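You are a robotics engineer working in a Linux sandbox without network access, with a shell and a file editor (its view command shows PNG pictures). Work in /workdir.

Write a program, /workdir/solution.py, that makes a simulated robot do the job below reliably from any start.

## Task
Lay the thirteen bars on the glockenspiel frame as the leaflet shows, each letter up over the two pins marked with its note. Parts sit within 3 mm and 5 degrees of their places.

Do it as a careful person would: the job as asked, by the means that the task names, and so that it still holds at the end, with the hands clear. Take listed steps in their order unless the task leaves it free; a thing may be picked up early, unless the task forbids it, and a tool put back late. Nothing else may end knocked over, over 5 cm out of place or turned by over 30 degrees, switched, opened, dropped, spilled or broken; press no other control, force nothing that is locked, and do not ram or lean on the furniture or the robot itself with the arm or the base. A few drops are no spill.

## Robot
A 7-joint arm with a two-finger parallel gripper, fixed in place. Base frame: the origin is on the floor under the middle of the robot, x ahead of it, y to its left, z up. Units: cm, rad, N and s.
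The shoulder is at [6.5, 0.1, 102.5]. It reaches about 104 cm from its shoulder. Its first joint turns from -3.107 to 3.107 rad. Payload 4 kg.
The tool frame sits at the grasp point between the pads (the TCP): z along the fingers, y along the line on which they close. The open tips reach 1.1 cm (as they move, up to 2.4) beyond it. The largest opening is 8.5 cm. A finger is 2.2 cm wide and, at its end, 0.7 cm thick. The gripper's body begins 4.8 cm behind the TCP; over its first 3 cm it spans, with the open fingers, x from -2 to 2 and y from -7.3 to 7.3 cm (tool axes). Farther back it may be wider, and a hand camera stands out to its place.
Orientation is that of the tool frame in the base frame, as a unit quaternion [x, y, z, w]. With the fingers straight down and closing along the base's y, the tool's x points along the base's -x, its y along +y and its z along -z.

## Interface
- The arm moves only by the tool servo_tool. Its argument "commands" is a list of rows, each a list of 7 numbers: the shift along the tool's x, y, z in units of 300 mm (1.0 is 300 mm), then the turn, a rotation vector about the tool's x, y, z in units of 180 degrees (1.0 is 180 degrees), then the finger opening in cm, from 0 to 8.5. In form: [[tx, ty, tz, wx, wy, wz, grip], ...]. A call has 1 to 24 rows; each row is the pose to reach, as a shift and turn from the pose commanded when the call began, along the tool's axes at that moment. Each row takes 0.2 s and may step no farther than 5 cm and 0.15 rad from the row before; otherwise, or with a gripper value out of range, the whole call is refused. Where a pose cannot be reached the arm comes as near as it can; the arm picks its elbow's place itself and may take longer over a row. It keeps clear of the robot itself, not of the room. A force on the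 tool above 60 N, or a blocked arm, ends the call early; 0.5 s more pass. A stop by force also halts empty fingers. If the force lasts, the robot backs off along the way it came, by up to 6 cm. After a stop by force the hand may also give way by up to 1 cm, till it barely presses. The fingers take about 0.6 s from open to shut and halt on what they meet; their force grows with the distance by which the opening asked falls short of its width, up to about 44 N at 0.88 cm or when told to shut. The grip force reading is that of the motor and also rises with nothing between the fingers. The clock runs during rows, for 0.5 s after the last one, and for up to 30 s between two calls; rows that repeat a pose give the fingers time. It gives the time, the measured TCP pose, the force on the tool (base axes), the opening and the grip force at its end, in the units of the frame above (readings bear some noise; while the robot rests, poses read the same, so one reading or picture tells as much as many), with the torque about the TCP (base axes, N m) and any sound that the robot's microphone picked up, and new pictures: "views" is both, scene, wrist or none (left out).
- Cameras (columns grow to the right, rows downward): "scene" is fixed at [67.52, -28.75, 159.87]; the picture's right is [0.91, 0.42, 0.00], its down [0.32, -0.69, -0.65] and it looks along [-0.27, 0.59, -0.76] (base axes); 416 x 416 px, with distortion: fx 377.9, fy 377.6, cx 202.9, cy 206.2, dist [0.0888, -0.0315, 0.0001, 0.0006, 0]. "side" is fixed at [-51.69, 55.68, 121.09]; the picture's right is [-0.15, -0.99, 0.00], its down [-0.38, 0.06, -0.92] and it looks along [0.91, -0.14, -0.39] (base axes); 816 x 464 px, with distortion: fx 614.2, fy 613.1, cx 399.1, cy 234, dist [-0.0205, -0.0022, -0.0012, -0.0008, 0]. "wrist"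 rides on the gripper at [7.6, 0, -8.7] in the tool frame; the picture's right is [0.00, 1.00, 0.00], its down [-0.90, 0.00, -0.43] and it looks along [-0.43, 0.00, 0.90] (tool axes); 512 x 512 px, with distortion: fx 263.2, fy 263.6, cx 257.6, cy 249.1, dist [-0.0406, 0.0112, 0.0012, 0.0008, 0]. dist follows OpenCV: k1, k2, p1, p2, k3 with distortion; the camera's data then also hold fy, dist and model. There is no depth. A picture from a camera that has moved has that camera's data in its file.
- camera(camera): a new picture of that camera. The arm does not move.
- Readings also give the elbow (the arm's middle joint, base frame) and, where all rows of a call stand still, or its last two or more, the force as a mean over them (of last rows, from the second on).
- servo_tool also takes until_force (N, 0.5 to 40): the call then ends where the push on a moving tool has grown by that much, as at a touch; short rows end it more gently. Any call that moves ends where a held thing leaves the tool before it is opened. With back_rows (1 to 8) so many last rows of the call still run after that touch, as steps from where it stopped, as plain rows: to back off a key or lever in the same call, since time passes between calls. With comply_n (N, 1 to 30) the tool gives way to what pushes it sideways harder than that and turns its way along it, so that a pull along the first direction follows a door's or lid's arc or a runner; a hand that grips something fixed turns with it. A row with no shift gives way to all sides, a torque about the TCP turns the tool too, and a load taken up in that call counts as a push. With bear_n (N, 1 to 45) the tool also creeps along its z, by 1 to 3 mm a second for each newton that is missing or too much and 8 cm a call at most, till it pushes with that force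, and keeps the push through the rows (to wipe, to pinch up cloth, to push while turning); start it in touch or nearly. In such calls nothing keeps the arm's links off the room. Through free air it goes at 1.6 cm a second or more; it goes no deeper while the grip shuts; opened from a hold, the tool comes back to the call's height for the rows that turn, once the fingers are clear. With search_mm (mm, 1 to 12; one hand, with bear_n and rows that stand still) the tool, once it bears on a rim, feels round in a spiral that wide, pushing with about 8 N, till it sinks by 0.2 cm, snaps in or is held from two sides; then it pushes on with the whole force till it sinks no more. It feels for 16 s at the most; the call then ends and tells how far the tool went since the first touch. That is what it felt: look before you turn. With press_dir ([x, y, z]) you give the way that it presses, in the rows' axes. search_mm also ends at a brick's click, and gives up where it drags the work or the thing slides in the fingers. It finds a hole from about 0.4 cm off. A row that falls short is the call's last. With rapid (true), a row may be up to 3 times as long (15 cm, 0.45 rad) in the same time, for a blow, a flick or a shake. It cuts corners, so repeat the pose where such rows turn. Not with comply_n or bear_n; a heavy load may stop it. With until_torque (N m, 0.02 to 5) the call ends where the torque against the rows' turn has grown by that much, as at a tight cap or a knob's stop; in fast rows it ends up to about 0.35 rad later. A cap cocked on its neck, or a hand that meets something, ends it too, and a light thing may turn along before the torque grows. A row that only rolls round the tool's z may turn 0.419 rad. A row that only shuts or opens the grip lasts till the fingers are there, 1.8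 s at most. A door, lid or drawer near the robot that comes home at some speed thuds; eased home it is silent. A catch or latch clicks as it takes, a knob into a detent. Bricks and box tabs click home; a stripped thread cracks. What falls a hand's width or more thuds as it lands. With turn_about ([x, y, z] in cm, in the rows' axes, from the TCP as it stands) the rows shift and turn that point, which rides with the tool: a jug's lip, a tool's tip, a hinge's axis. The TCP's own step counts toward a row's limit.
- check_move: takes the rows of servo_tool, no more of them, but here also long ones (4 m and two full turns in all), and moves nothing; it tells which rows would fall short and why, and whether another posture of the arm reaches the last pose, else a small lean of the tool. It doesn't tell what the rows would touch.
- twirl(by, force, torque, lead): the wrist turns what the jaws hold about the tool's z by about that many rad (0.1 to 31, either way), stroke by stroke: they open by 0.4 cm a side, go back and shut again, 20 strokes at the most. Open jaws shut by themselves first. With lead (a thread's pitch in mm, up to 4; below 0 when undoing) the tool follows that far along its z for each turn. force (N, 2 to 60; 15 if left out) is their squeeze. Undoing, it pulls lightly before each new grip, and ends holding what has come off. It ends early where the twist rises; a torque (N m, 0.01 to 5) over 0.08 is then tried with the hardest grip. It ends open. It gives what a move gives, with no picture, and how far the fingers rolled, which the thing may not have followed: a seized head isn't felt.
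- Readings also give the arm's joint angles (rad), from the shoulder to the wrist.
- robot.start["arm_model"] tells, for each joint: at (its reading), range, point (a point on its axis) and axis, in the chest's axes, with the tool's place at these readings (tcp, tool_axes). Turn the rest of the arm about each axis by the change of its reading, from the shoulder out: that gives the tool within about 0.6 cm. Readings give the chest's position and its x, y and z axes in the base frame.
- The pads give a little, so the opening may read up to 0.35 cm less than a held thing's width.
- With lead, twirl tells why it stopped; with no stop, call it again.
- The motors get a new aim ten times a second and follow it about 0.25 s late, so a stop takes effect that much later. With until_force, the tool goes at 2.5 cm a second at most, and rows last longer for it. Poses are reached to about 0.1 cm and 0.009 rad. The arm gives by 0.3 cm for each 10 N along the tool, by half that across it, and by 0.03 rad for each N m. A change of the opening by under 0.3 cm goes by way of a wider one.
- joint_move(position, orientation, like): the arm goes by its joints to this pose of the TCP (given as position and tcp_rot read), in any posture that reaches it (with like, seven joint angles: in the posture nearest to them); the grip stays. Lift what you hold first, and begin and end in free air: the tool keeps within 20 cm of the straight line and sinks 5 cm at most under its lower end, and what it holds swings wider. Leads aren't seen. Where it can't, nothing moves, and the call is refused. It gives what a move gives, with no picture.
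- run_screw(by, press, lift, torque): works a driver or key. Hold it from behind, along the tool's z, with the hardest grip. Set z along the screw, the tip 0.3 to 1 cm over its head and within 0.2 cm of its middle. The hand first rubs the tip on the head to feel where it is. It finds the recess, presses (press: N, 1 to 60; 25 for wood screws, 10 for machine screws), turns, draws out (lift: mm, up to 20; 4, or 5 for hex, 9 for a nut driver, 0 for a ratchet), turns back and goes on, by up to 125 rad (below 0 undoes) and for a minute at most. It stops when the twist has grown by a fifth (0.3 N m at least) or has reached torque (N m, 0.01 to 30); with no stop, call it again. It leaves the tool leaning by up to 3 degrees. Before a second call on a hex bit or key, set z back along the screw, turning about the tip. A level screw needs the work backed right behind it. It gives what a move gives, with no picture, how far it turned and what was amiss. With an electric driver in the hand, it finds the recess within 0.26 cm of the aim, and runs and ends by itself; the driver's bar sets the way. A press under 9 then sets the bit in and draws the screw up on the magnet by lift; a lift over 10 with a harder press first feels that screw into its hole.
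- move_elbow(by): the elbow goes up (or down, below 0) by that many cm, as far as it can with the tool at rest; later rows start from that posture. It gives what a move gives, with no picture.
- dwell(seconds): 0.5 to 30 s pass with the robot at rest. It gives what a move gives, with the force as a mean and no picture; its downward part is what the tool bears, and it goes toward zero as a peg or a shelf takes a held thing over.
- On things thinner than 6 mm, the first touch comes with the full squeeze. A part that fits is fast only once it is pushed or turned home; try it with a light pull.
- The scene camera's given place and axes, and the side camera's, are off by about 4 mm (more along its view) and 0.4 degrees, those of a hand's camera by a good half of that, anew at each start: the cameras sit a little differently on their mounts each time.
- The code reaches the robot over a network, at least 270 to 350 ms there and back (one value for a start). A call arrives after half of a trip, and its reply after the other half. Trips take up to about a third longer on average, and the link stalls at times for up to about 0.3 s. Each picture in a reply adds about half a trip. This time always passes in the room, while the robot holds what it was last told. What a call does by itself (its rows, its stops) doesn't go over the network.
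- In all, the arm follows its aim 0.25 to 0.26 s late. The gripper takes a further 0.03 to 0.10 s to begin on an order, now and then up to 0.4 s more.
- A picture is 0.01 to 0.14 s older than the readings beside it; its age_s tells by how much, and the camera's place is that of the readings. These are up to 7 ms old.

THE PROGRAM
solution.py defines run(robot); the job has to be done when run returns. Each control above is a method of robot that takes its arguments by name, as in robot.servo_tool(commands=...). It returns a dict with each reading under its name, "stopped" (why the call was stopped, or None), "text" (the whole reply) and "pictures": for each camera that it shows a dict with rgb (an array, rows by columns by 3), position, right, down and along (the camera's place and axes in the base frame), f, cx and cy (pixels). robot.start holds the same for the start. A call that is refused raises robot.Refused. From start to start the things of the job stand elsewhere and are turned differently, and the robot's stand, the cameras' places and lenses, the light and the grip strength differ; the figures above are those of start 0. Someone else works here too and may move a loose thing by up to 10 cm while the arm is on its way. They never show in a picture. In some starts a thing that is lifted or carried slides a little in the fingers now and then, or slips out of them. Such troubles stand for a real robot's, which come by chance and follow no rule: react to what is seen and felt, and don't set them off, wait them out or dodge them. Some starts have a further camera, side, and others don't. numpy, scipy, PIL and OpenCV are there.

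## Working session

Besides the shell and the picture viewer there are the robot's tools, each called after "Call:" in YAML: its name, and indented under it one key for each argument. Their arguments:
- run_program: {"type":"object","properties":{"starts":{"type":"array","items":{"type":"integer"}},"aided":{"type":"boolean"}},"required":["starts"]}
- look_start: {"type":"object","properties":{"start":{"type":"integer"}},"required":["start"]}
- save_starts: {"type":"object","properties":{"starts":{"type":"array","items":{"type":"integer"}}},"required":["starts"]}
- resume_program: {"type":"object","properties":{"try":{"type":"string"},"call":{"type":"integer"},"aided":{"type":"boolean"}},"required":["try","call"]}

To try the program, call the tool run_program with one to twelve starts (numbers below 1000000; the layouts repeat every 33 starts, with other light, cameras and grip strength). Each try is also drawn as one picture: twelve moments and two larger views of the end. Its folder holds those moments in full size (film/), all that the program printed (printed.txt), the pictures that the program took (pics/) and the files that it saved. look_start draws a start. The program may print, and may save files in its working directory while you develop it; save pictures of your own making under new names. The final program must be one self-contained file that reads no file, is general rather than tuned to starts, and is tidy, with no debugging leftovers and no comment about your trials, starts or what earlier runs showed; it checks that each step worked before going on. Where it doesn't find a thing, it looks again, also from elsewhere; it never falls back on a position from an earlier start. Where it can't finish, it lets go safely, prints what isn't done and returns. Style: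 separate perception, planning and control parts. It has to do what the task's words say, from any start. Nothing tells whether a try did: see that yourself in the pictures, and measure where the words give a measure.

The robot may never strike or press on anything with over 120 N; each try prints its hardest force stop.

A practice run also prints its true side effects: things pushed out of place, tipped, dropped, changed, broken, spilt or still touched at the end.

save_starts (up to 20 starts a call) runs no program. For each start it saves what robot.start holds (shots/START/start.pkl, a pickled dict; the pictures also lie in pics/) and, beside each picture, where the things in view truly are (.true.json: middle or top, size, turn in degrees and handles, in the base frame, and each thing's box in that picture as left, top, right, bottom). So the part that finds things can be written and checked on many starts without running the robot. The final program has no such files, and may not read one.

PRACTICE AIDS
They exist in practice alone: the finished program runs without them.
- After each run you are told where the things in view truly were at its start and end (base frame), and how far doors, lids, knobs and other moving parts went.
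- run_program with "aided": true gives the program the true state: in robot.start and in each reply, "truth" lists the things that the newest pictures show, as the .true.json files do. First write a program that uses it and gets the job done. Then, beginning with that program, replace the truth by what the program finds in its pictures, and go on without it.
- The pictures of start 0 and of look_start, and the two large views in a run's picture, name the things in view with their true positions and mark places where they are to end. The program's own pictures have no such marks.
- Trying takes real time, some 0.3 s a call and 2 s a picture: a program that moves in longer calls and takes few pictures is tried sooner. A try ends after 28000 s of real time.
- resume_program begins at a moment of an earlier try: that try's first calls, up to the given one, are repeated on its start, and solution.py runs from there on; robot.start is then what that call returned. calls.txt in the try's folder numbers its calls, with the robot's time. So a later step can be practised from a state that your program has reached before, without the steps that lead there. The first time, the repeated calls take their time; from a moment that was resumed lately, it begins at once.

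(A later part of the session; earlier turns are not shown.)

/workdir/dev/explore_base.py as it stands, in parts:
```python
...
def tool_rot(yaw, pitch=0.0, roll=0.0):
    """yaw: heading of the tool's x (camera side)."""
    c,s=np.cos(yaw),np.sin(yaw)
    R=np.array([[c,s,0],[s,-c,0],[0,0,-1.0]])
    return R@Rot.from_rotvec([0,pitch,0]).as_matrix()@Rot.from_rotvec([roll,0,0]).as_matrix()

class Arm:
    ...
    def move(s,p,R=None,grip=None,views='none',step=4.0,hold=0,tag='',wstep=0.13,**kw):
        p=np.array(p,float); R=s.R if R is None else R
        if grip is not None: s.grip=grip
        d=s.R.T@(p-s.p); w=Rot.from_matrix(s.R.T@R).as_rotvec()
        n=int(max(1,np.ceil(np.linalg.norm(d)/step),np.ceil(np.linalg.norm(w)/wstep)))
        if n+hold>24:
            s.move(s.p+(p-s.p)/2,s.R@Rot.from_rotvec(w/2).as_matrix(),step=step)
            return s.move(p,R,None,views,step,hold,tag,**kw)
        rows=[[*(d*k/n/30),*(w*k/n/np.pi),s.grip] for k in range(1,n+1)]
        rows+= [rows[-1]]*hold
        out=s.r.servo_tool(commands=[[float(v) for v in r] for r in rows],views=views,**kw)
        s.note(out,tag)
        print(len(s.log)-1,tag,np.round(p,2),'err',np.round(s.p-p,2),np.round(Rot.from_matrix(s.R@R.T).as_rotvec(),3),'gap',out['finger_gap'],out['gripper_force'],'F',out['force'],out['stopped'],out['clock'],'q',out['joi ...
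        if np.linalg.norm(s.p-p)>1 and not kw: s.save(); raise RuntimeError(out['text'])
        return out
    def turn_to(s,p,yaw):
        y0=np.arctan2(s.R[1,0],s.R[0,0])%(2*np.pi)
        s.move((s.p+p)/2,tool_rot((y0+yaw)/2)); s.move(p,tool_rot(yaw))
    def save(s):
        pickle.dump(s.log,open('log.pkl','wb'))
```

Call:
run_program:
  starts: [0,1,2,3]
  aided: true

```text
start 0: the program crashed; ended at 124 s after 67 calls; force stops 0; side effects: none; picture: runs/006_start0/film.png
truly, at the start (base frame, cm): natural note bar middle [13.7, 63.8, 77.9], turned -57.0 degrees; sharp note bar middle [18.6, 57.4, 77.9], turned -55.0 degrees; natural note bar middle [73.1, 5.1, 77.9], turned -43.0 degrees; sharp note bar middle [59.1, 17.6, 77.9], turned -42.0 degrees; natural note bar middle [9.3, 70.5, 77.9], turned -57.0 degrees; natural note bar middle [62.9, 14.8, 77.9], turned -45.0 degrees; sharp note bar middle [23.1, 50.7, 77.9], turned -54.0 degrees; natural note bar middle [16.3, 60.7, 77.9], turned -52.0 degrees; sharp note bar middle [69.7, 8.3, 77.9], turned -46.0 degrees; natural note bar middle [55.6, 20.9, 77.9], turned -44.0 degrees; sharp note bar middle [11.6, 67.3, 77.9], turned -54.0 degrees; natural note bar middle [66.3, 11.6, 77.9], turned -42.0 degrees; natural note bar middle [20.7, 54.0, 77.9], turned -57.0 degrees; bar rest middle [16.3, 60.7, 76.8], turned -55.0 degrees; computer mouse middle [-31.6, 66.5, 78.3], turned 53.0 degrees; metronome switch middle [28.8, 73.3, 79.2], turned to -12.0 degrees (shut -12.0, open 12.0)
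truly, at the end (base frame, cm): natural note bar middle [13.7, 63.8, 77.9], turned -57.0 degrees; sharp note bar middle [47.4, 52.6, 78.8], turned -45.0 degrees; natural note bar middle [73.0, 5.1, 77.9], turned -43.0 degrees; sharp note bar middle [49.1, 50.2, 78.8], turned -45.0 degrees; natural note bar middle [9.3, 70.5, 77.9], turned -57.0 degrees; natural note bar middle [62.9, 14.8, 77.9], turned -45.0 degrees; sharp note bar middle [52.9, 45.7, 78.8], turned -45.0 degrees; natural note bar middle [16.3, 60.7, 77.9], turned -52.0 degrees; sharp note bar middle [54.8, 43.7, 78.8], turned -45.0 degrees; natural note bar middle [55.6, 20.9, 77.9], turned -44.0 degrees; sharp note bar middle [11.6, 67.3, 77.9], turned -53.0 degrees; natural note bar middle [66.3, 11.6, 77.9], turned -42.0 degrees; natural note bar middle [20.7, 54.0, 77.9], turned -57.0 degrees; bar rest middle [16.3, 60.7, 76.8], turned -55.0 degrees; memory stick middle [18.4, 80.0, 76.4], turned 115.0 degrees; metronome switch middle [28.8, 73.3, 79.2], turned to -12.0 degrees (shut -12.0, open 12.0)
truly, parts that move: metronome switch turns from -12 (shut) to 12 (open) degrees: -12 at the start, -12 to -12 on the way, -12 at the end; tempo dial turns from 0 (shut) to 270 (open) degrees: 67.5 at the start, 67.5 to 67.5 on the way, 67.5 at the end; drive pedal footswitch slides from 0 (shut) to 2 (open) mm: -0 at the start, -0 to -0 on the way, -0 at the end; drive gain knob turns from 0 (shut) to 270 (open) degrees: 135 at the start, 135 to 135 on the way, 135 at the end; echo pedal footswitch slides from 0 (shut) to 2 (open) mm: -0 at the start, -0 to -0 on the way, -0 at the end
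frame [49.49747468 42.42640687  0.        ]
C# lift ([0.07, -0.01, 2.01], -55.0, 0) 2.0 hover ([0.08, -0.05, 2.12], -45.0, 1) 2.0 43.9 None 34.9
    insert [0.   0.03] [0.06 0.03] 79.0 [0.1, 0.1, 0.1] 
    placed [ 0.12  0.09 78.8 ] -45.0 0
D# lift ([-0.05, -0.03, 2.19], -42.0, 0) 2.0 hover ([-0.0, -0.08, 2.25], -45.0, 1) 2.0 43.9 None 59.3
    insert [ 0.04 -0.  ] [-0.04 -0.02] 79.13 [-0.2, 0.2, 0.7] 
    placed [-1.00e-02  6.00e-02  7.88e+01] -45.0 0
F# lift ([-0.02, 0.01, 2.08], -54.0, 0) 1.99 hover ([-0.09, -0.03, 2.16], -45.0, 0) 1.99 44.0 None 78.8
    insert [ 0.03 -0.  ] [ 0.06 -0.01] 79.15 [0.6, 0.7, -0.3] 
    placed [-1.00e-02 -4.00e-02  7.88e+01] -45.0 0
G# lift ([-0.11, 0.01, 2.1], -46.0, 0) 2.01 hover ([-0.12, 0.0, 2.07], -45.0, 0) 2.01 43.7 None 102.3
    insert [-0.02 -0.05] [ 0.01 -0.07] 79.9 [-0.4, 0.2, 0.3] stopped in row 4: the force on
    placed [2.00e-02 1.00e-01 7.88e+01] -45.0 0
Traceback (most recent call last):
  File "solution.py", line 45, in run
    try: go(robot,a)
         ~~^^^^^^^^^
  File "solution.py", line 91, in go
    o=a.move(P+[0,0,84],tool_rot(y),step=3,tag='carry')
  File "solution.py", line 29, in move
    if np.linalg.norm(s.p-p)>1 and not kw: s.save(); raise RuntimeError(out['text'])
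                                                     ^^^^^^^^^^^^^^^^^^^^^^^^^^^^^^^
RuntimeError: clock: 123.4
position: [11.73, 67.22, 83.65]
tcp_rot: [0.951, 0.31, 0.001, 0.001]
force: [0.4, 0.1, 0.1]
wrist_torque: [0.0, 0.04, 0.0]
finger_gap: 0.75
gripper_force: 0.1
joint angles: [1.655, 1.103, 0.545, 0.759, -0.487, 1.372, -0.653]
elbow: [3.64, 37.79, 121.41]
joints allow a turn about the tool's z of: [2.443, -4.014]
chest position: [-0.01, 0.01, 102.47]
chest axes: [[1.0, 0.0, 0.0], [0.0, 1.0, 0.0], [0.0, 0.0, 1.0]]
stopped in row 1: the held thing left the tool; the commanded pose is now the measured one

start 1: the program crashed; ended at 183 s after 95 calls; force stops 0; side effects: none; picture: runs/006_start1/film.png
truly, at the start (base frame, cm): natural note bar middle [17.0, 66.3, 77.9], turned -48.0 degrees; sharp note bar middle [22.9, 60.8, 77.9], turned -46.0 degrees; natural note bar middle [75.2, 8.9, 77.9], turned -33.0 degrees; sharp note bar middle [59.1, 18.7, 77.9], turned -31.0 degrees; natural note bar middle [11.6, 72.3, 77.9], turned -48.0 degrees; natural note bar middle [63.4, 16.6, 77.9], turned -34.0 degrees; sharp note bar middle [28.3, 54.8, 77.9], turned -45.0 degrees; natural note bar middle [20.1, 63.6, 77.9], turned -43.0 degrees; sharp note bar middle [71.2, 11.5, 77.9], turned -36.0 degrees; natural note bar middle [55.2, 21.3, 77.9], turned -34.0 degrees; sharp note bar middle [14.4, 69.4, 77.9], turned -45.0 degrees; natural note bar middle [67.3, 14.1, 77.9], turned -31.0 degrees; natural note bar middle [25.5, 57.7, 77.9], turned -48.0 degrees; bar rest middle [20.1, 63.6, 76.8], turned -46.0 degrees
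truly, at the end (base frame, cm): natural note bar middle [41.7, 48.9, 78.8], turned -45.0 degrees; sharp note bar middle [50.7, 56.1, 78.8], turned -45.0 degrees; natural note bar middle [44.1, 47.1, 78.8], turned -45.0 degrees; sharp note bar middle [52.6, 53.7, 78.8], turned -45.0 degrees; natural note bar middle [11.6, 72.3, 77.9], turned -48.0 degrees; natural note bar middle [63.4, 16.6, 77.9], turned -34.0 degrees; sharp note bar middle [56.5, 49.5, 78.8], turned -45.0 degrees; natural note bar middle [20.1, 63.6, 77.9], turned -43.0 degrees; sharp note bar middle [58.3, 47.3, 78.8], turned -45.0 degrees; natural note bar middle [55.2, 21.3, 77.9], turned -34.0 degrees; sharp note bar middle [60.1, 44.9, 78.8], turned -45.0 degrees; natural note bar middle [67.3, 14.1, 77.9], turned -31.0 degrees; natural note bar middle [25.5, 57.7, 77.9], turned -48.0 degrees; bar rest middle [20.1, 63.6, 76.8], turned -46.0 degrees; memory stick middle [21.9, 83.5, 76.4], turned 115.0 degrees; metronome switch middle [32.3, 76.8, 79.2], turned to -12.0 degrees (shut -12.0, open 12.0)
truly, parts that move: tempo dial turns from 0 (shut) to 270 (open) degrees: 67.5 at the start, 67.5 to 67.5 on the way, 67.5 at the end; drive pedal footswitch slides from 0 (shut) to 2 (open) mm: -0 at the start, -0 to -0 on the way, -0 at the end; drive gain knob turns from 0 (shut) to 270 (open) degrees: 135 at the start, 135 to 135 on the way, 135 at the end; metronome switch turns from -12 (shut) to 12 (open) degrees: -12 at the start, -12 to -12 on the way, -12 at the end; echo pedal footswitch slides from 0 (shut) to 2 (open) mm: -0 at the start, -0 to -0 on the way, -0 at the end
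over ([0.08, -0.0, 2.2], -45.0, 1) 1.97 26.2 None 57.7
    insert [ 0.01 -0.05] [-0.03 -0.11] 79.26 [2.7, 2.2, 1.6] 
    placed [-5.00e-02 -8.00e-02  7.88e+01] -45.0 0
F# lift ([-0.13, -0.02, 2.2], -45.0, 0) 2.03 hover ([-0.18, -0.01, 2.18], -45.0, 1) 2.03 25.8 None 77.6
    insert [-0.02 -0.02] [0.14 0.01] 78.97 [-0.1, -0.2, -0.4] 
    placed [1.50e-01 2.00e-02 7.88e+01] -45.0 0
G# lift ([0.12, -0.0, 2.07], -36.0, 0) 2.01 hover ([0.12, -0.0, 2.07], -45.0, 0) 2.01 25.8 None 99.9
    insert [0.02 0.01] [0.03 0.14] 79.06 [0.4, -0.4, -0.2] 
    placed [ 0.09  0.16 78.8 ] -45.0 0
A# lift ([-0.03, -0.05, 2.2], -45.0, 0) 2.02 hover ([-0.03, 0.04, 2.18], -45.0, 0) 2.02 25.6 None 125.3
    insert [-0.06 -0.02] [-0.04  0.05] 79.08 [1.2, 2.1, 0.1] 
    placed [-9.00e-02 -1.00e-02  7.88e+01] -45.0 0
C lift ([-0.05, 0.01, 2.17], -48.0, 0) 1.99 hover ([-0.05, 0.01, 2.16], -45.0, 0) 1.99 25.7 None 149.5
    insert [ 0.01 -0.06] [ 0.04 -0.1 ] 79.15 [1.0, 0.5, 0.2] 
    placed [-1.00e-02 -1.00e-01  7.88e+01] -45.0 0
D lift ([0.14, -0.01, 2.23], -33.0, 0) 2.0 hover ([0.14, 0.05, 2.21], -45.0, 0) 2.0 26.0 None 172.6
    insert [0.   0.02] [-0.11  0.04] 79.19 [1.5, -0.4, 1.0] 
    placed [ 1.10e-01 -7.00e-02  7.88e+01] -45.0 0
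Traceback (most recent call last):
  File "solution.py", line 45, in run
    try: go(robot,a)
         ~~^^^^^^^^^
  File "solution.py", line 75, in go
    o=a.move(B+[0,0,z],tool_rot(by),grip=8.5 if z>85 else 3.2,views='wrist',hold=1 if z>85 else 3,tag='look '+n)
  File "solution.py", line 29, in move
    if np.linalg.norm(s.p-p)>1 and not kw: s.save(); raise RuntimeError(out['text'])
                                                     ^^^^^^^^^^^^^^^^^^^^^^^^^^^^^^^
RuntimeError: clock: 183.1
position: [12.89, 71.33, 88.74]
tcp_rot: [0.934, 0.358, 0.002, -0.003]
force: [0.0, -0.8, 0.0]
wrist_torque: [-0.01, -0.01, 0.03]
finger_gap: 8.48
gripper_force: 0.1
joint angles: [1.496, 1.3, 0.681, 0.068, -0.67, 1.78, -0.719]
elbow: [9.71, 40.54, 113.25]
out of reach, approached as far as the arm can: row 11 (row 11: joint 4 at its end (1 is at the shoulder); short by 1.4 cm and 0.0 rad)
joints allow a turn about the tool's z of: [2.269, -3.665]
chest position: [-0.01, 0.02, 102.47]
chest axes: [[1.0, 0.0, 0.0], [0.0, 1.0, 0.0], [0.0, 0.0, 1.0]]

start 2: the program ran to its end; ended at 322 s after 177 calls; force stops 0; side effects: none; picture: runs/006_start2/film.png
truly, at the start (base frame, cm): natural note bar middle [18.7, 63.9, 77.9], turned -36.0 degrees; sharp note bar middle [25.6, 59.7, 77.9], turned -35.0 degrees; natural note bar middle [76.3, 7.1, 77.9], turned -51.0 degrees; sharp note bar middle [64.1, 21.5, 77.9], turned -49.0 degrees; natural note bar middle [12.2, 68.7, 77.9], turned -36.0 degrees; natural note bar middle [67.5, 18.2, 77.9], turned -52.0 degrees; sharp note bar middle [32.1, 54.9, 77.9], turned -33.0 degrees; natural note bar middle [22.3, 61.9, 77.9], turned -32.0 degrees; sharp note bar middle [73.3, 10.8, 77.9], turned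 -54.0 degrees; natural note bar middle [61.2, 25.1, 77.9], turned -52.0 degrees; sharp note bar middle [15.6, 66.4, 77.9], turned -33.0 degrees; natural note bar middle [70.4, 14.5, 77.9], turned -49.0 degrees; natural note bar middle [28.8, 57.2, 77.9], turned -36.0 degrees; glockenspiel frame middle [53.0, 46.0, 77.9], turned -45.0 degrees; drive pedal footswitch middle [71.4, 33.9, 80.6], slid to -0.0 (shut 0.0, open 0.2); bar rest middle [68.7, 16.1, 76.8], turned -52.0 degrees
truly, at the end (base frame, cm): natural note bar middle [41.7, 49.0, 78.8], turned -45.0 degrees; sharp note bar middle [50.9, 56.1, 78.8], turned -45.0 degrees; natural note bar middle [43.9, 47.2, 78.8], turned -45.0 degrees; sharp note bar middle [52.7, 53.7, 78.8], turned -45.0 degrees; natural note bar middle [46.2, 45.4, 78.8], turned -46.0 degrees; natural note bar middle [48.4, 43.5, 78.8], turned -45.0 degrees; sharp note bar middle [56.4, 49.4, 78.8], turned -45.0 degrees; natural note bar middle [50.7, 41.6, 78.8], turned -45.0 degrees; sharp note bar middle [58.3, 47.2, 78.8], turned -45.0 degrees; natural note bar middle [52.9, 39.8, 78.8], turned -46.0 degrees; sharp note bar middle [60.2, 44.9, 78.8], turned -45.0 degrees; natural note bar middle [55.1, 37.7, 78.8], turned -45.0 degrees; natural note bar middle [57.3, 35.9, 78.8], turned -46.0 degrees; glockenspiel frame middle [53.0, 45.9, 77.9], turned -45.0 degrees; drive pedal footswitch middle [71.4, 33.9, 80.6], slid to -0.0 (shut 0.0, open 0.2); drive gain knob middle [75.2, 40.1, 80.3], turned to 135.0 degrees (shut 0.0, open 270.0)
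truly, parts that move: drive pedal footswitch slides from 0 (shut) to 2 (open) mm: -0 at the start, -0 to -0 on the way, -0 at the end; drive gain knob turns from 0 (shut) to 270 (open) degrees: 135 at the start, 135 to 135 on the way, 135 at the end; tempo dial turns from 0 (shut) to 270 (open) degrees: 67.5 at the start, 67.5 to 67.5 on the way, 67.5 at the end; metronome switch turns from -12 (shut) to 12 (open) degrees: -12 at the start, -12 to -12 on the way, -12 at the end; echo pedal footswitch slides from 0 (shut) to 2 (open) mm: -0 at the start, -0 to -0 on the way, -0 at the end
r ([-0.03, 0.02, 2.23], -45.0, 0) 2.01 37.1 None 58.7
    insert [ 0.02 -0.01] [ 0.08 -0.03] 79.13 [1.8, 2.1, -0.2] 
    placed [ 5.00e-02 -8.00e-02  7.88e+01] -45.0 0
F# lift ([-0.01, -0.03, 2.13], -33.0, 0) 2.01 hover ([0.01, 0.03, 2.06], -45.0, 1) 2.01 37.0 None 81.5
    insert [ 0.01 -0.04] [ 0.07 -0.1 ] 79.02 [0.7, 0.4, 0.1] 
    placed [ 5.00e-02 -8.00e-02  7.88e+01] -45.0 0
G# lift ([0.08, 0.02, 1.98], -54.0, 0) 2.01 hover ([0.18, 0.01, 1.97], -45.0, 0) 2.01 36.1 None 106.2
    insert [-0.05 -0.02] [-0.02  0.05] 79.09 [0.3, 0.2, -0.1] 
    placed [-1.00e-02  6.00e-02  7.88e+01] -45.0 0
A# lift ([-0.06, 0.03, 2.27], -33.0, 0) 1.97 hover ([-0.07, 0.02, 2.2], -46.0, 0) 1.97 37.1 None 130.9
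    insert [ 0.01 -0.05] [0.03 0.02] 79.19 [1.6, 1.6, -1.2] 
    placed [ 1.00e-02 -1.00e-02  7.88e+01] -45.0 0
C lift ([-0.03, -0.01, 2.13], -36.0, 0) 2.0 hover ([-0.01, -0.03, 2.06], -45.0, 0) 2.0 36.7 None 154.5
    insert [0.02 0.  ] [-0.01 -0.05] 79.14 [1.3, 0.1, 1.0] 
    placed [-1.00e-02 -1.00e-01  7.88e+01] -45.0 0
D lift ([-0.02, -0.05, 2.2], -51.0, 0) 2.04 hover ([0.0, 0.0, 2.13], -45.0, 0) 2.04 36.8 None 177.7
    insert [ 0.   -0.03] [-0.08  0.02] 79.07 [0.4, 0.5, -0.4] 
    placed [-9.00e-02  3.00e-02  7.88e+01] -45.0 0
E lift ([-0.02, 0.01, 2.26], -36.0, 0) 1.99 hover ([-0.04, 0.01, 2.26], -45.0, 0) 1.99 37.2 None 200.4
    insert [0.03 0.04] [ 0.01 -0.01] 79.13 [-0.5, 0.1, 0.7] 
    placed [-5.00e-02  7.00e-02  7.88e+01] -46.0 0
F lift ([0.01, -0.06, 2.06], -52.0, 0) 2.0 hover ([-0.04, 0.03, 2.1], -45.0, 0) 2.0 36.5 None 223.6
    insert [0. 0.] [-0.07  0.04] 79.13 [0.6, 0.1, -0.5] 
    placed [ 0.    0.12 78.8 ] -45.0 0
G lift ([0.04, -0.04, 2.36], -32.0, 0) 1.99 hover ([0.07, 0.05, 2.28], -45.0, 0) 1.99 37.0 None 245.3
    insert [-0.04  0.02] [-0.03  0.01] 79.05 [0.4, 1.1, -0.1] 
    placed [6.00e-02 8.00e-02 7.88e+01] -45.0 0
A lift ([-0.02, -0.02, 2.11], -52.0, 0) 2.0 hover ([0.01, -0.04, 2.07], -45.0, 0) 2.0 37.2 None 266.2
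    insert [ 0.01 -0.02] [ 0.04 -0.08] 79.14 [1.6, 0.3, 0.2] 
    placed [3.00e-02 1.50e-01 7.88e+01] -46.0 0
B lift ([0.01, -0.02, 2.16], -49.0, 0) 2.0 hover ([-0.01, 0.04, 2.12], -45.0, 0) 2.0 37.3 None 289.8
    insert [-0.04 -0.02] [-0.12  0.02] 79.15 [2.7, 0.1, -0.2] 
    placed [ 1.00e-02 -7.00e-02  7.88e+01] -45.0 0
C' lift ([-0.08, -0.02, 2.16], -35.0, 0) 2.0 hover ([-0.03, 0.03, 2.16], -45.0, 0) 2.0 36.7 None 311.5
    insert [ 0. -0.] [0.07 0.1 ] 79.1 [1.4, 0.6, 0.4] 
    placed [7.00e-02 1.00e-01 7.88e+01] -46.0 0

start 3: the program crashed; ended at 265 s after 139 calls; force stops 0; side effects: none; picture: runs/006_start3/film.png
truly, at the start (base frame, cm): natural note bar middle [16.0, 65.8, 77.9], turned -48.0 degrees; sharp note bar middle [21.8, 60.2, 77.9], turned -47.0 degrees; natural note bar middle [74.0, 9.8, 77.9], turned -45.0 degrees; sharp note bar middle [60.5, 22.9, 77.9], turned -44.0 degrees; natural note bar middle [10.7, 71.8, 77.9], turned -48.0 degrees; natural note bar middle [64.2, 19.9, 77.9], turned -47.0 degrees; sharp note bar middle [27.2, 54.1, 77.9], turned -45.0 degrees; natural note bar middle [19.1, 63.1, 77.9], turned -44.0 degrees; sharp note bar middle [70.8, 13.2, 77.9], turned -48.0 degrees; natural note bar middle [57.2, 26.2, 77.9], turned -46.0 degrees; sharp note bar middle [13.5, 68.9, 77.9], turned -45.0 degrees; natural note bar middle [67.5, 16.5, 77.9], turned -44.0 degrees; natural note bar middle [24.4, 57.1, 77.9], turned -48.0 degrees; glockenspiel frame middle [49.5, 49.5, 77.9], turned -45.0 degrees; drive pedal footswitch middle [67.8, 37.4, 80.6], slid to -0.0 (shut 0.0, open 0.2); bar rest middle [65.6, 18.0, 76.8], turned -46.0 degrees
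truly, at the end (base frame, cm): natural note bar middle [38.2, 52.5, 78.8], turned -45.0 degrees; sharp note bar middle [47.3, 59.7, 78.8], turned -45.0 degrees; natural note bar middle [40.4, 50.7, 78.8], turned -45.0 degrees; sharp note bar middle [49.1, 57.3, 78.8], turned -45.0 degrees; natural note bar middle [42.8, 48.9, 78.8], turned -45.0 degrees; natural note bar middle [44.8, 47.0, 78.8], turned -45.0 degrees; sharp note bar middle [52.9, 52.9, 78.8], turned -46.0 degrees; natural note bar middle [47.1, 45.0, 78.8], turned -45.0 degrees; sharp note bar middle [54.8, 50.7, 78.8], turned -45.0 degrees; natural note bar middle [54.5, 30.8, 76.2], turned 147.0 degrees; sharp note bar middle [56.7, 48.5, 78.8], turned -45.0 degrees; natural note bar middle [67.5, 16.5, 77.9], turned -44.0 degrees; natural note bar middle [24.4, 57.1, 77.9], turned -48.0 degrees; drive pedal footswitch middle [67.8, 37.4, 80.6], slid to -0.0 (shut 0.0, open 0.2); bar rest middle [65.6, 18.0, 76.8], turned -46.0 degrees; drive pedal middle [70.4, 39.9, 77.8], turned -45.0 degrees
truly, parts that move: drive pedal footswitch slides from 0 (shut) to 2 (open) mm: -0 at the start, -0 to -0 on the way, -0 at the end; drive gain knob turns from 0 (shut) to 270 (open) degrees: 135 at the start, 135 to 135 on the way, 135 at the end; tempo dial turns from 0 (shut) to 270 (open) degrees: 67.5 at the start, 67.5 to 67.5 on the way, 67.5 at the end; metronome switch turns from -12 (shut) to 12 (open) degrees: -12 at the start, -12 to -12 on the way, -12 at the end; echo pedal footswitch slides from 0 (shut) to 2 (open) mm: -0 at the start, -0 to -0 on the way, -0 at the end
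0e-02 7.88e+01] -45.0 0
A# lift ([0.02, 0.04, 2.11], -45.0, 0) 2.02 hover ([-0.0, 0.06, 2.09], -45.0, 0) 2.02 20.2 None 126.9
    insert [-0.02 -0.05] [0.02 0.02] 79.15 [-0.7, 0.7, -0.3] 
    placed [5.00e-02 5.00e-02 7.88e+01] -45.0 0
C lift ([0.09, -0.03, 1.94], -48.0, 0) 2.02 hover ([0.06, 0.05, 1.99], -45.0, 1) 2.02 21.1 None 150.1
    insert [-0.05 -0.03] [ 0.03 -0.06] 79.14 [-0.2, 0.2, -0.7] 
    placed [ 2.00e-02 -3.00e-02  7.88e+01] -45.0 0
D lift ([0.01, 0.04, 2.23], -45.0, 0) 2.01 hover ([0.08, -0.03, 2.2], -45.0, 0) 2.01 20.8 None 174.5
    insert [-0.02 -0.06] [-0.02 -0.08] 79.1 [0.0, 0.5, -0.6] 
    placed [-5.00e-02 -0.00e+00  7.88e+01] -45.0 0
E lift ([0.1, 0.03, 2.25], -48.0, 0) 1.99 hover ([0.05, -0.03, 2.21], -45.0, 0) 1.99 20.9 None 199.5
    insert [0.02 0.04] [0.01 0.02] 79.09 [0.6, -0.3, -0.8] 
    placed [9.00e-02 4.00e-02 7.88e+01] -45.0 0
F lift ([0.05, -0.02, 2.23], -47.0, 0) 2.01 hover ([0.03, -0.01, 2.25], -45.0, 0) 2.01 20.6 None 222.9
    insert [-0.07  0.11] [-0.02  0.09] 79.18 [-0.1, 0.7, -0.9] 
    placed [-6.00e-02  9.00e-02  7.88e+01] -45.0 0
G lift ([-0.04, 0.03, 2.03], -44.0, 0) 1.99 hover ([-0.12, -0.01, 2.11], -45.0, 0) 1.99 21.0 None 246.3
    insert [0.02 0.06] [ 0.08 -0.02] 79.26 [0.3, 0.3, -0.8] 
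    placed [-0.00e+00 -5.00e-02  7.88e+01] -45.0 0
Traceback (most recent call last):
  File "solution.py", line 45, in run
    try: go(robot,a)
         ~~^^^^^^^^^
  File "solution.py", line 91, in go
    o=a.move(P+[0,0,84],tool_rot(y),step=3,tag='carry')
  File "solution.py", line 29, in move
    if np.linalg.norm(s.p-p)>1 and not kw: s.save(); raise RuntimeError(out['text'])
                                                     ^^^^^^^^^^^^^^^^^^^^^^^^^^^^^^^
RuntimeError: clock: 264.5
position: [54.8, 31.32, 83.82]
tcp_rot: [0.926, 0.376, 0.001, 0.0]
force: [-0.3, 1.7, -0.7]
wrist_torque: [-0.09, -0.09, -0.02]
finger_gap: 0.72
gripper_force: 0.0
joint angles: [0.778, 0.848, 0.41, 1.295, -0.349, 1.066, 0.445]
elbow: [29.12, 21.77, 130.0]
joints allow a turn about the tool's z of: [3.84, -3.491]
chest position: [-0.02, 0.01, 102.49]
chest axes: [[1.0, 0.0001, 0.0001], [-0.0001, 1.0, -0.0001], [-0.0001, 0.0001, 1.0]]
stopped in row 4: the held thing left the tool; the commanded pose is now the measured one
```

```bash
cd /workdir; ls runs/006_start3/film; python3 -c "
import sys; sys.path.insert(0,'dev')
from geo import *
for s in (0,3):
  L=pickle.load(open(f'runs/006_start{s}/log.pkl','rb'))
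  for o in L[-6:]: print(o['tag'],o['clock'],o['position'],o['finger_gap'],o['force'],o['stopped'],[ (t['centre'],t['yaw'],t['tilt']) for t in o.get('truth',[]) if t.get('size',[0,0])[1]==(8.4 if s==0 else 8.6)], [l for l in o['text'].split('\n') if 'sound' in l or 'hear' in l])
im=cv2.imread('runs/006_start3/film.png'); print(im.shape); cv2.imwrite('dev/a.png',im[600:])
"
```

```text
00_0s.png
01_19s.png
02_37s.png
03_57s.png
04_75s.png
05_96s.png
06_109s.png
07_133s.png
08_161s.png
09_198s.png
10_234s.png
11_265s.png
look A# 116.3 [11.62, 67.36, 83.8] 3.16 [0.1, -0.7, 1.6] None [([11.6, 67.3, 77.9], -54.0, 0)] []
 117.7 [11.48, 67.23, 81.4] 3.16 [0.2, -0.4, 0.6] None [([11.6, 67.3, 77.9], -54.0, 0)] []
 119.0 [11.7, 67.21, 80.09] 3.16 [1.1, -0.3, -0.2] None [([11.6, 67.3, 77.9], -54.0, 0)] []
grip 120.8 [11.68, 67.23, 80.14] 1.98 [-0.8, -0.6, 0.6] None [([11.7, 67.2, 78.0], -54.0, 0)] []
lift A# 122.2 [11.7, 67.24, 83.69] 0.75 [-0.8, -0.7, 0.2] None [([11.6, 67.3, 77.9], -53.0, 0)] []
carry 123.4 [11.73, 67.22, 83.65] 0.75 [0.4, 0.1, 0.1] stopped in row 1: the held thing left the tool; the commanded pose is now the measured one [([11.6, 67.3, 77.9], -53.0, 0)] []
look A 256.7 [57.29, 26.29, 83.85] 3.14 [0.3, 0.2, -0.8] None [([57.2, 26.2, 77.9], -46.0, 0)] []
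 258.2 [57.26, 26.25, 81.3] 3.14 [0.8, 0.6, 0.4] None [([57.2, 26.2, 77.9], -46.0, 0)] []
 259.4 [57.13, 26.16, 80.16] 3.14 [-0.9, -0.1, 0.3] None [([57.2, 26.2, 77.9], -46.0, 0)] []
grip 261.3 [57.11, 26.17, 80.16] 2.02 [-0.1, 0.1, -0.6] None [([57.2, 26.2, 78.0], -46.0, 0)] []
lift A 262.8 [57.13, 26.06, 83.67] 2.02 [-1.0, 0.5, -1.2] None [([57.2, 26.1, 81.5], -46.0, 0)] []
carry 264.5 [54.8, 31.32, 83.82] 0.72 [-0.3, 1.7, -0.7] stopped in row 4: the held thing left the tool; the commanded pose is now the measured one [([54.5, 30.8, 76.2], 147.0, 180)] []
(1000, 1280, 3)
```

View /workdir/dev/a.png

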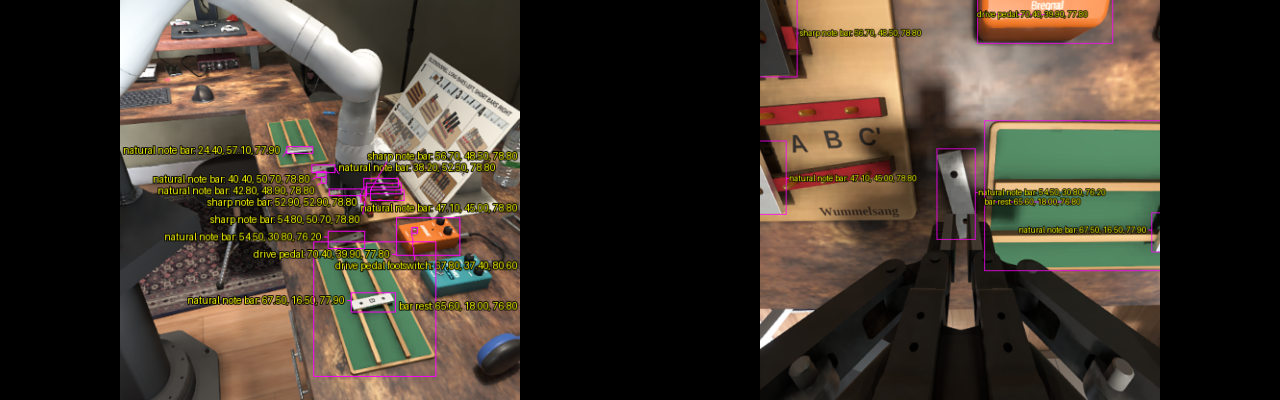

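```bash
cd /workdir; cat dev/explore_base.py | sed 's/^        print(len(s.log)-1/        if 0: print(len(s.log)-1/; s/if np.linalg.norm(s.p-p)>1 and not kw:/if np.linalg.norm(s.p-p)>1 and not kw and not out["stopped"]:/' > solution.py; cat >> solution.py <<'E'

NOTES="C C# D D# E F F# G G# A A# B C'".split()
COL={'C':-3.5,'D':-2.5,'E':-1.5,'F':-.5,'G':.5,'A':1.5,'B':2.5,"C'":3.5,'C#':-3,'D#':-2,'F#':0,'G#':1,'A#':2}
def length(n): return 11.2*2**(-NOTES.index(n)/24)
def find(o,n):
    r=[t for t in o['truth'] if 'note bar' in t['name'] and abs(t['size'][1]-length(n))<0.07]
    return r[0] if r else None
LOG=[]
def log(*a): LOG.append(' '.join(str(x) for x in a))
def run(robot):
    a=Arm(robot)
    try: go(robot,a)
    except Exception as e:
        import traceback; log(traceback.format_exc()); print('crash')
    finally:
        for o in a.log:
            for k in ('scene','side'):
                if o is not a.log[0]: o.get('pictures',{}).pop(k,None)
        a.save(); open('log.txt','w').write('\n'.join(LOG)+'\n')
S=np.array([6.5,0.06,102.5])
def lean_for(P,yaw):
    for th in np.radians(np.arange(0,40,2)):
        if np.linalg.norm(P-33.35*tool_rot(yaw,th)[:,2]-S)<71.7: break
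    return th
def go(robot,a):
    ex=np.array([1,-1,0])/2**.5; ey=np.array([1,1,0])/2**.5; y=np.pi/4; Z=np.array([0,0,1.])
    V=dict(views='wrist',hold=1)
    def tip(T,R,**k): return a.move(np.array(T)-2.4*R[:,2],R,**k)
    def now(): return a.p+2.4*a.R[:,2]
    known={n:find(robot.start,n) for n in NOTES}
    def update(o):
        for m in NOTES:
            t2=find(o,m)
            if t2:
                if known[m] and np.linalg.norm(np.subtract(t2['centre'],known[m]['centre']))>0.3: log('MOVED',m,known[m]['centre'],known[m]['yaw'],'->',t2['centre'],t2['yaw'],t2['tilt'],o['clock'])
                known[m]=t2
    a.turn_to(np.array([42,42,102.]),y)
    o=a.move([42,42,102],tool_rot(y),**V,tag='high')
    F=np.array([t for t in o['truth'] if 'frame' in t['name']][0]['centre'])*[1,1,0]
    log('frame',F)
    F=round(F@ex/2.5)*2.5*ex+round(F@ey/2.5)*2.5*ey
    def at(u,v,z): return F+u*ex+v*ey+[0,0,z]
    a.move(at(0,-4,90),tool_rot(y,0.1),**V,tag='f')
    a.move(at(-3,-2,87),tool_rot(y+0.9,0.1),**V,tag='f')
    a.move(at(3,-2,87),tool_rot(y-0.9,0.1),**V,tag='f')
    a.move(at(0,-3,87),tool_rot(y,0.5),**V,tag='f')
    a.move(at(0,-8,88),tool_rot(y))
    def rel(o,n):
        t=find(o,n)
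        return None if t is None else (np.round(a.R.T@(np.array(t['centre'])-a.p),2).tolist(),t['yaw'],t['tilt'],t['centre'])
    def lost(n):
        c=now()*[1,1,0]; log('LOST',n,a.last['clock'],np.round(now(),1),(a.last['stopped'] or '')[:40],find(a.last,n))
        th=lean_for(c+86*Z,y); R=tool_rot(y,max(th,0.2))
        tip(now()+3*Z,a.R,grip=8.5,hold=1)
        tip(c+86*Z-3*ey,R,**V,tag='lost '+n)
        tip(c+83*Z-4*ex-2*ey,R,**V,tag='lost '+n)
        o=tip(c+83*Z+4*ex-2*ey,R,**V,tag='lost '+n)
        known[n]=find(o,n); log('   lies',known[n])
    def flip(n):
        yaw=y+np.pi/2; d=-ex; C=at(0,-16,0)
        tip(C+82*Z,tool_rot(yaw),step=3)
        tip(C+76.15*Z,tool_rot(yaw),step=1); a.move(a.p,None,grip=3.2,hold=2)
        tip(C+79*Z,tool_rot(yaw),**V,tag='staged '+n); t=find(a.last,n); log('  staged',t)
        C=np.array(t['centre'])*[1,1,0]
        R1=tool_rot(yaw,np.radians(55))
        def corner(P,R,**k): return tip(P+1.1*R[:,0],R,**k)
        corner(C+78*Z,R1,**V,tag='flip'); corner(C+76.1*Z,R1,step=0.5,until_force=4); log('  corner',now()-1.1*a.R[:,0],a.last['stopped'],a.last['joint angles'])
        a.move(a.p,None,grip=1.3,hold=3)
        h=length(n)/2
        corner(C+(77.5+h)*Z,R1,step=2); log('  up',rel(a.last,n),a.last['finger_gap'])
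        corner(C+(77.5+h)*Z,tool_rot(yaw,0)); 
        corner(C+(77.0+h)*Z,tool_rot(yaw,np.radians(-48)),views='both',tag='flip'); log('  turned',rel(a.last,n),a.last['finger_gap'],a.last['joint angles'])
        corner(C+(74.5+h)*Z,a.R,step=0.5,until_force=2.5); P0=now()-1.1*a.R[:,0]; log('  touch',P0,rel(a.last,n),a.last['force'],a.last['stopped'])
        for phi in np.radians([120,135,150,165]):
            p0=np.radians(103); f=(phi-p0)/(np.radians(165)-p0)
            P=P0+d*1.3*h*(np.cos(p0)-np.cos(phi))+Z*(P0[2]-76)*(np.sin(phi)/np.sin(p0)-1)
            corner(P,tool_rot(yaw,np.radians(-48+33*f)),step=0.7,wstep=0.06); log('  pivot',np.round(P,1),rel(a.last,n),a.last['finger_gap'],a.last['force'],a.last['stopped'])
        a.move(a.p,None,grip=3.5,hold=2)
        o=tip(now()+5*Z,tool_rot(yaw),**V,tag='flipped '+n); known[n]=find(o,n); log('  flipped',known[n])
    for n in "C# D# F# G# A# C D E F G A B C'".split():
      L=length(n); v=0.12+L/2 if '#' in n else -0.26-L/2
      P=at(COL[n]*2.9,v,0)
      for attempt in range(5):
        t=known[n]
        if t is None: break
        for k in range(3):
            by=np.radians((t['yaw']+90+45+60)%360-105)
            if t['tilt']>150 or by>np.radians(200): by=(by+np.pi/4)%np.pi-np.pi/4
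            B=np.array(t['centre'])*[1,1,0]
            th=max(lean_for(B+82*Z,by),lean_for(P+82*Z,y)); R=tool_rot(by,th)
            if now()[2]<81.5: tip(now()*[1,1,0]+82*Z,a.R)
            o=tip(B+82*Z,R,grip=3.2,views='wrist',hold=2,tag='look '+n); update(o)
            if np.linalg.norm(np.subtract(t['centre'],known[n]['centre']))<0.3: break
            t=known[n]
        t=known[n]
        if 8<t['tilt']<172: log('tilted',n,t); break
        B=np.array(t['centre'])*[1,1,0]
        gz=t['centre'][2]-0.25
        if gz<77.2: gz+=0.1+1.1*np.sin(th)
        tip(B+(gz+1.2)*Z,R,step=2)
        tip(B+gz*Z,R,step=1,until_force=5)
        if a.last['stopped']: log('touched on way down',now())
        a.move(a.p,None,grip=1.0,hold=3,tag='grip'); r0=rel(a.last,n)
        o=tip(now()+3.2*Z,a.R,step=2,tag='lift '+n); r1=rel(o,n)
        if o['finger_gap']<1.7: lost(n); continue
        if t['tilt']>172: flip(n); continue
        R=tool_rot(y,th)
        o=tip(P+81.2*Z,R,step=3,tag='carry')
        if o['finger_gap']<1.7: lost(n); continue
        o=tip(P+80.7*Z,R,**V,tag='hover '+n); r2=rel(o,n)
        slid=r1 and r2 and (np.abs(np.subtract(r2[0],r0[0])).max()>0.2 or r2[2]>1)
        log(n,round(np.degrees(th)),'SLID' if slid else '',r0 and r0[:3],r1 and r1[:3],r2 and r2[:3],o['finger_gap'],o['gripper_force'],o['clock'])
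        if o['finger_gap']<1.7: lost(n); continue
        held=np.array(r2[0]); held[1]=0
        for k in range(3):
            G=P+80.65*Z-R@held
            if np.linalg.norm((a.p-G)[:2])<0.07: break
            a.move(G,R)
        G=P+78.95*Z-R@held
        o=a.move(G,R,step=0.4,until_force=8,tag='insert')
        log('    insert',np.round((a.p-G),2),o['force'],(o['stopped'] or '')[:50])
        a.move(a.p,None,grip=2.4,hold=2); f=a.last['force']
        o=a.move(a.p+[0,0,3],None,**V,step=2,tag='placed '+n)
        known[n]=t=find(o,n); log('    placed',f,np.round(np.array(t['centre'])-P,2).tolist(),t['yaw'],t['tilt'])
        if t['centre'][2]>79 or np.linalg.norm((np.array(t['centre'])-P)[:2])>0.4: log('MISPLACED')
        break
    o=a.move(at(0,-5,92),tool_rot(y,0.2),grip=8.5,views='wrist',hold=3,tag='end')
    log([t for t in o['truth'] if 'frame' in t['name']])
E
cp solution.py dev/aided2.py
```

```text
(no output)
```

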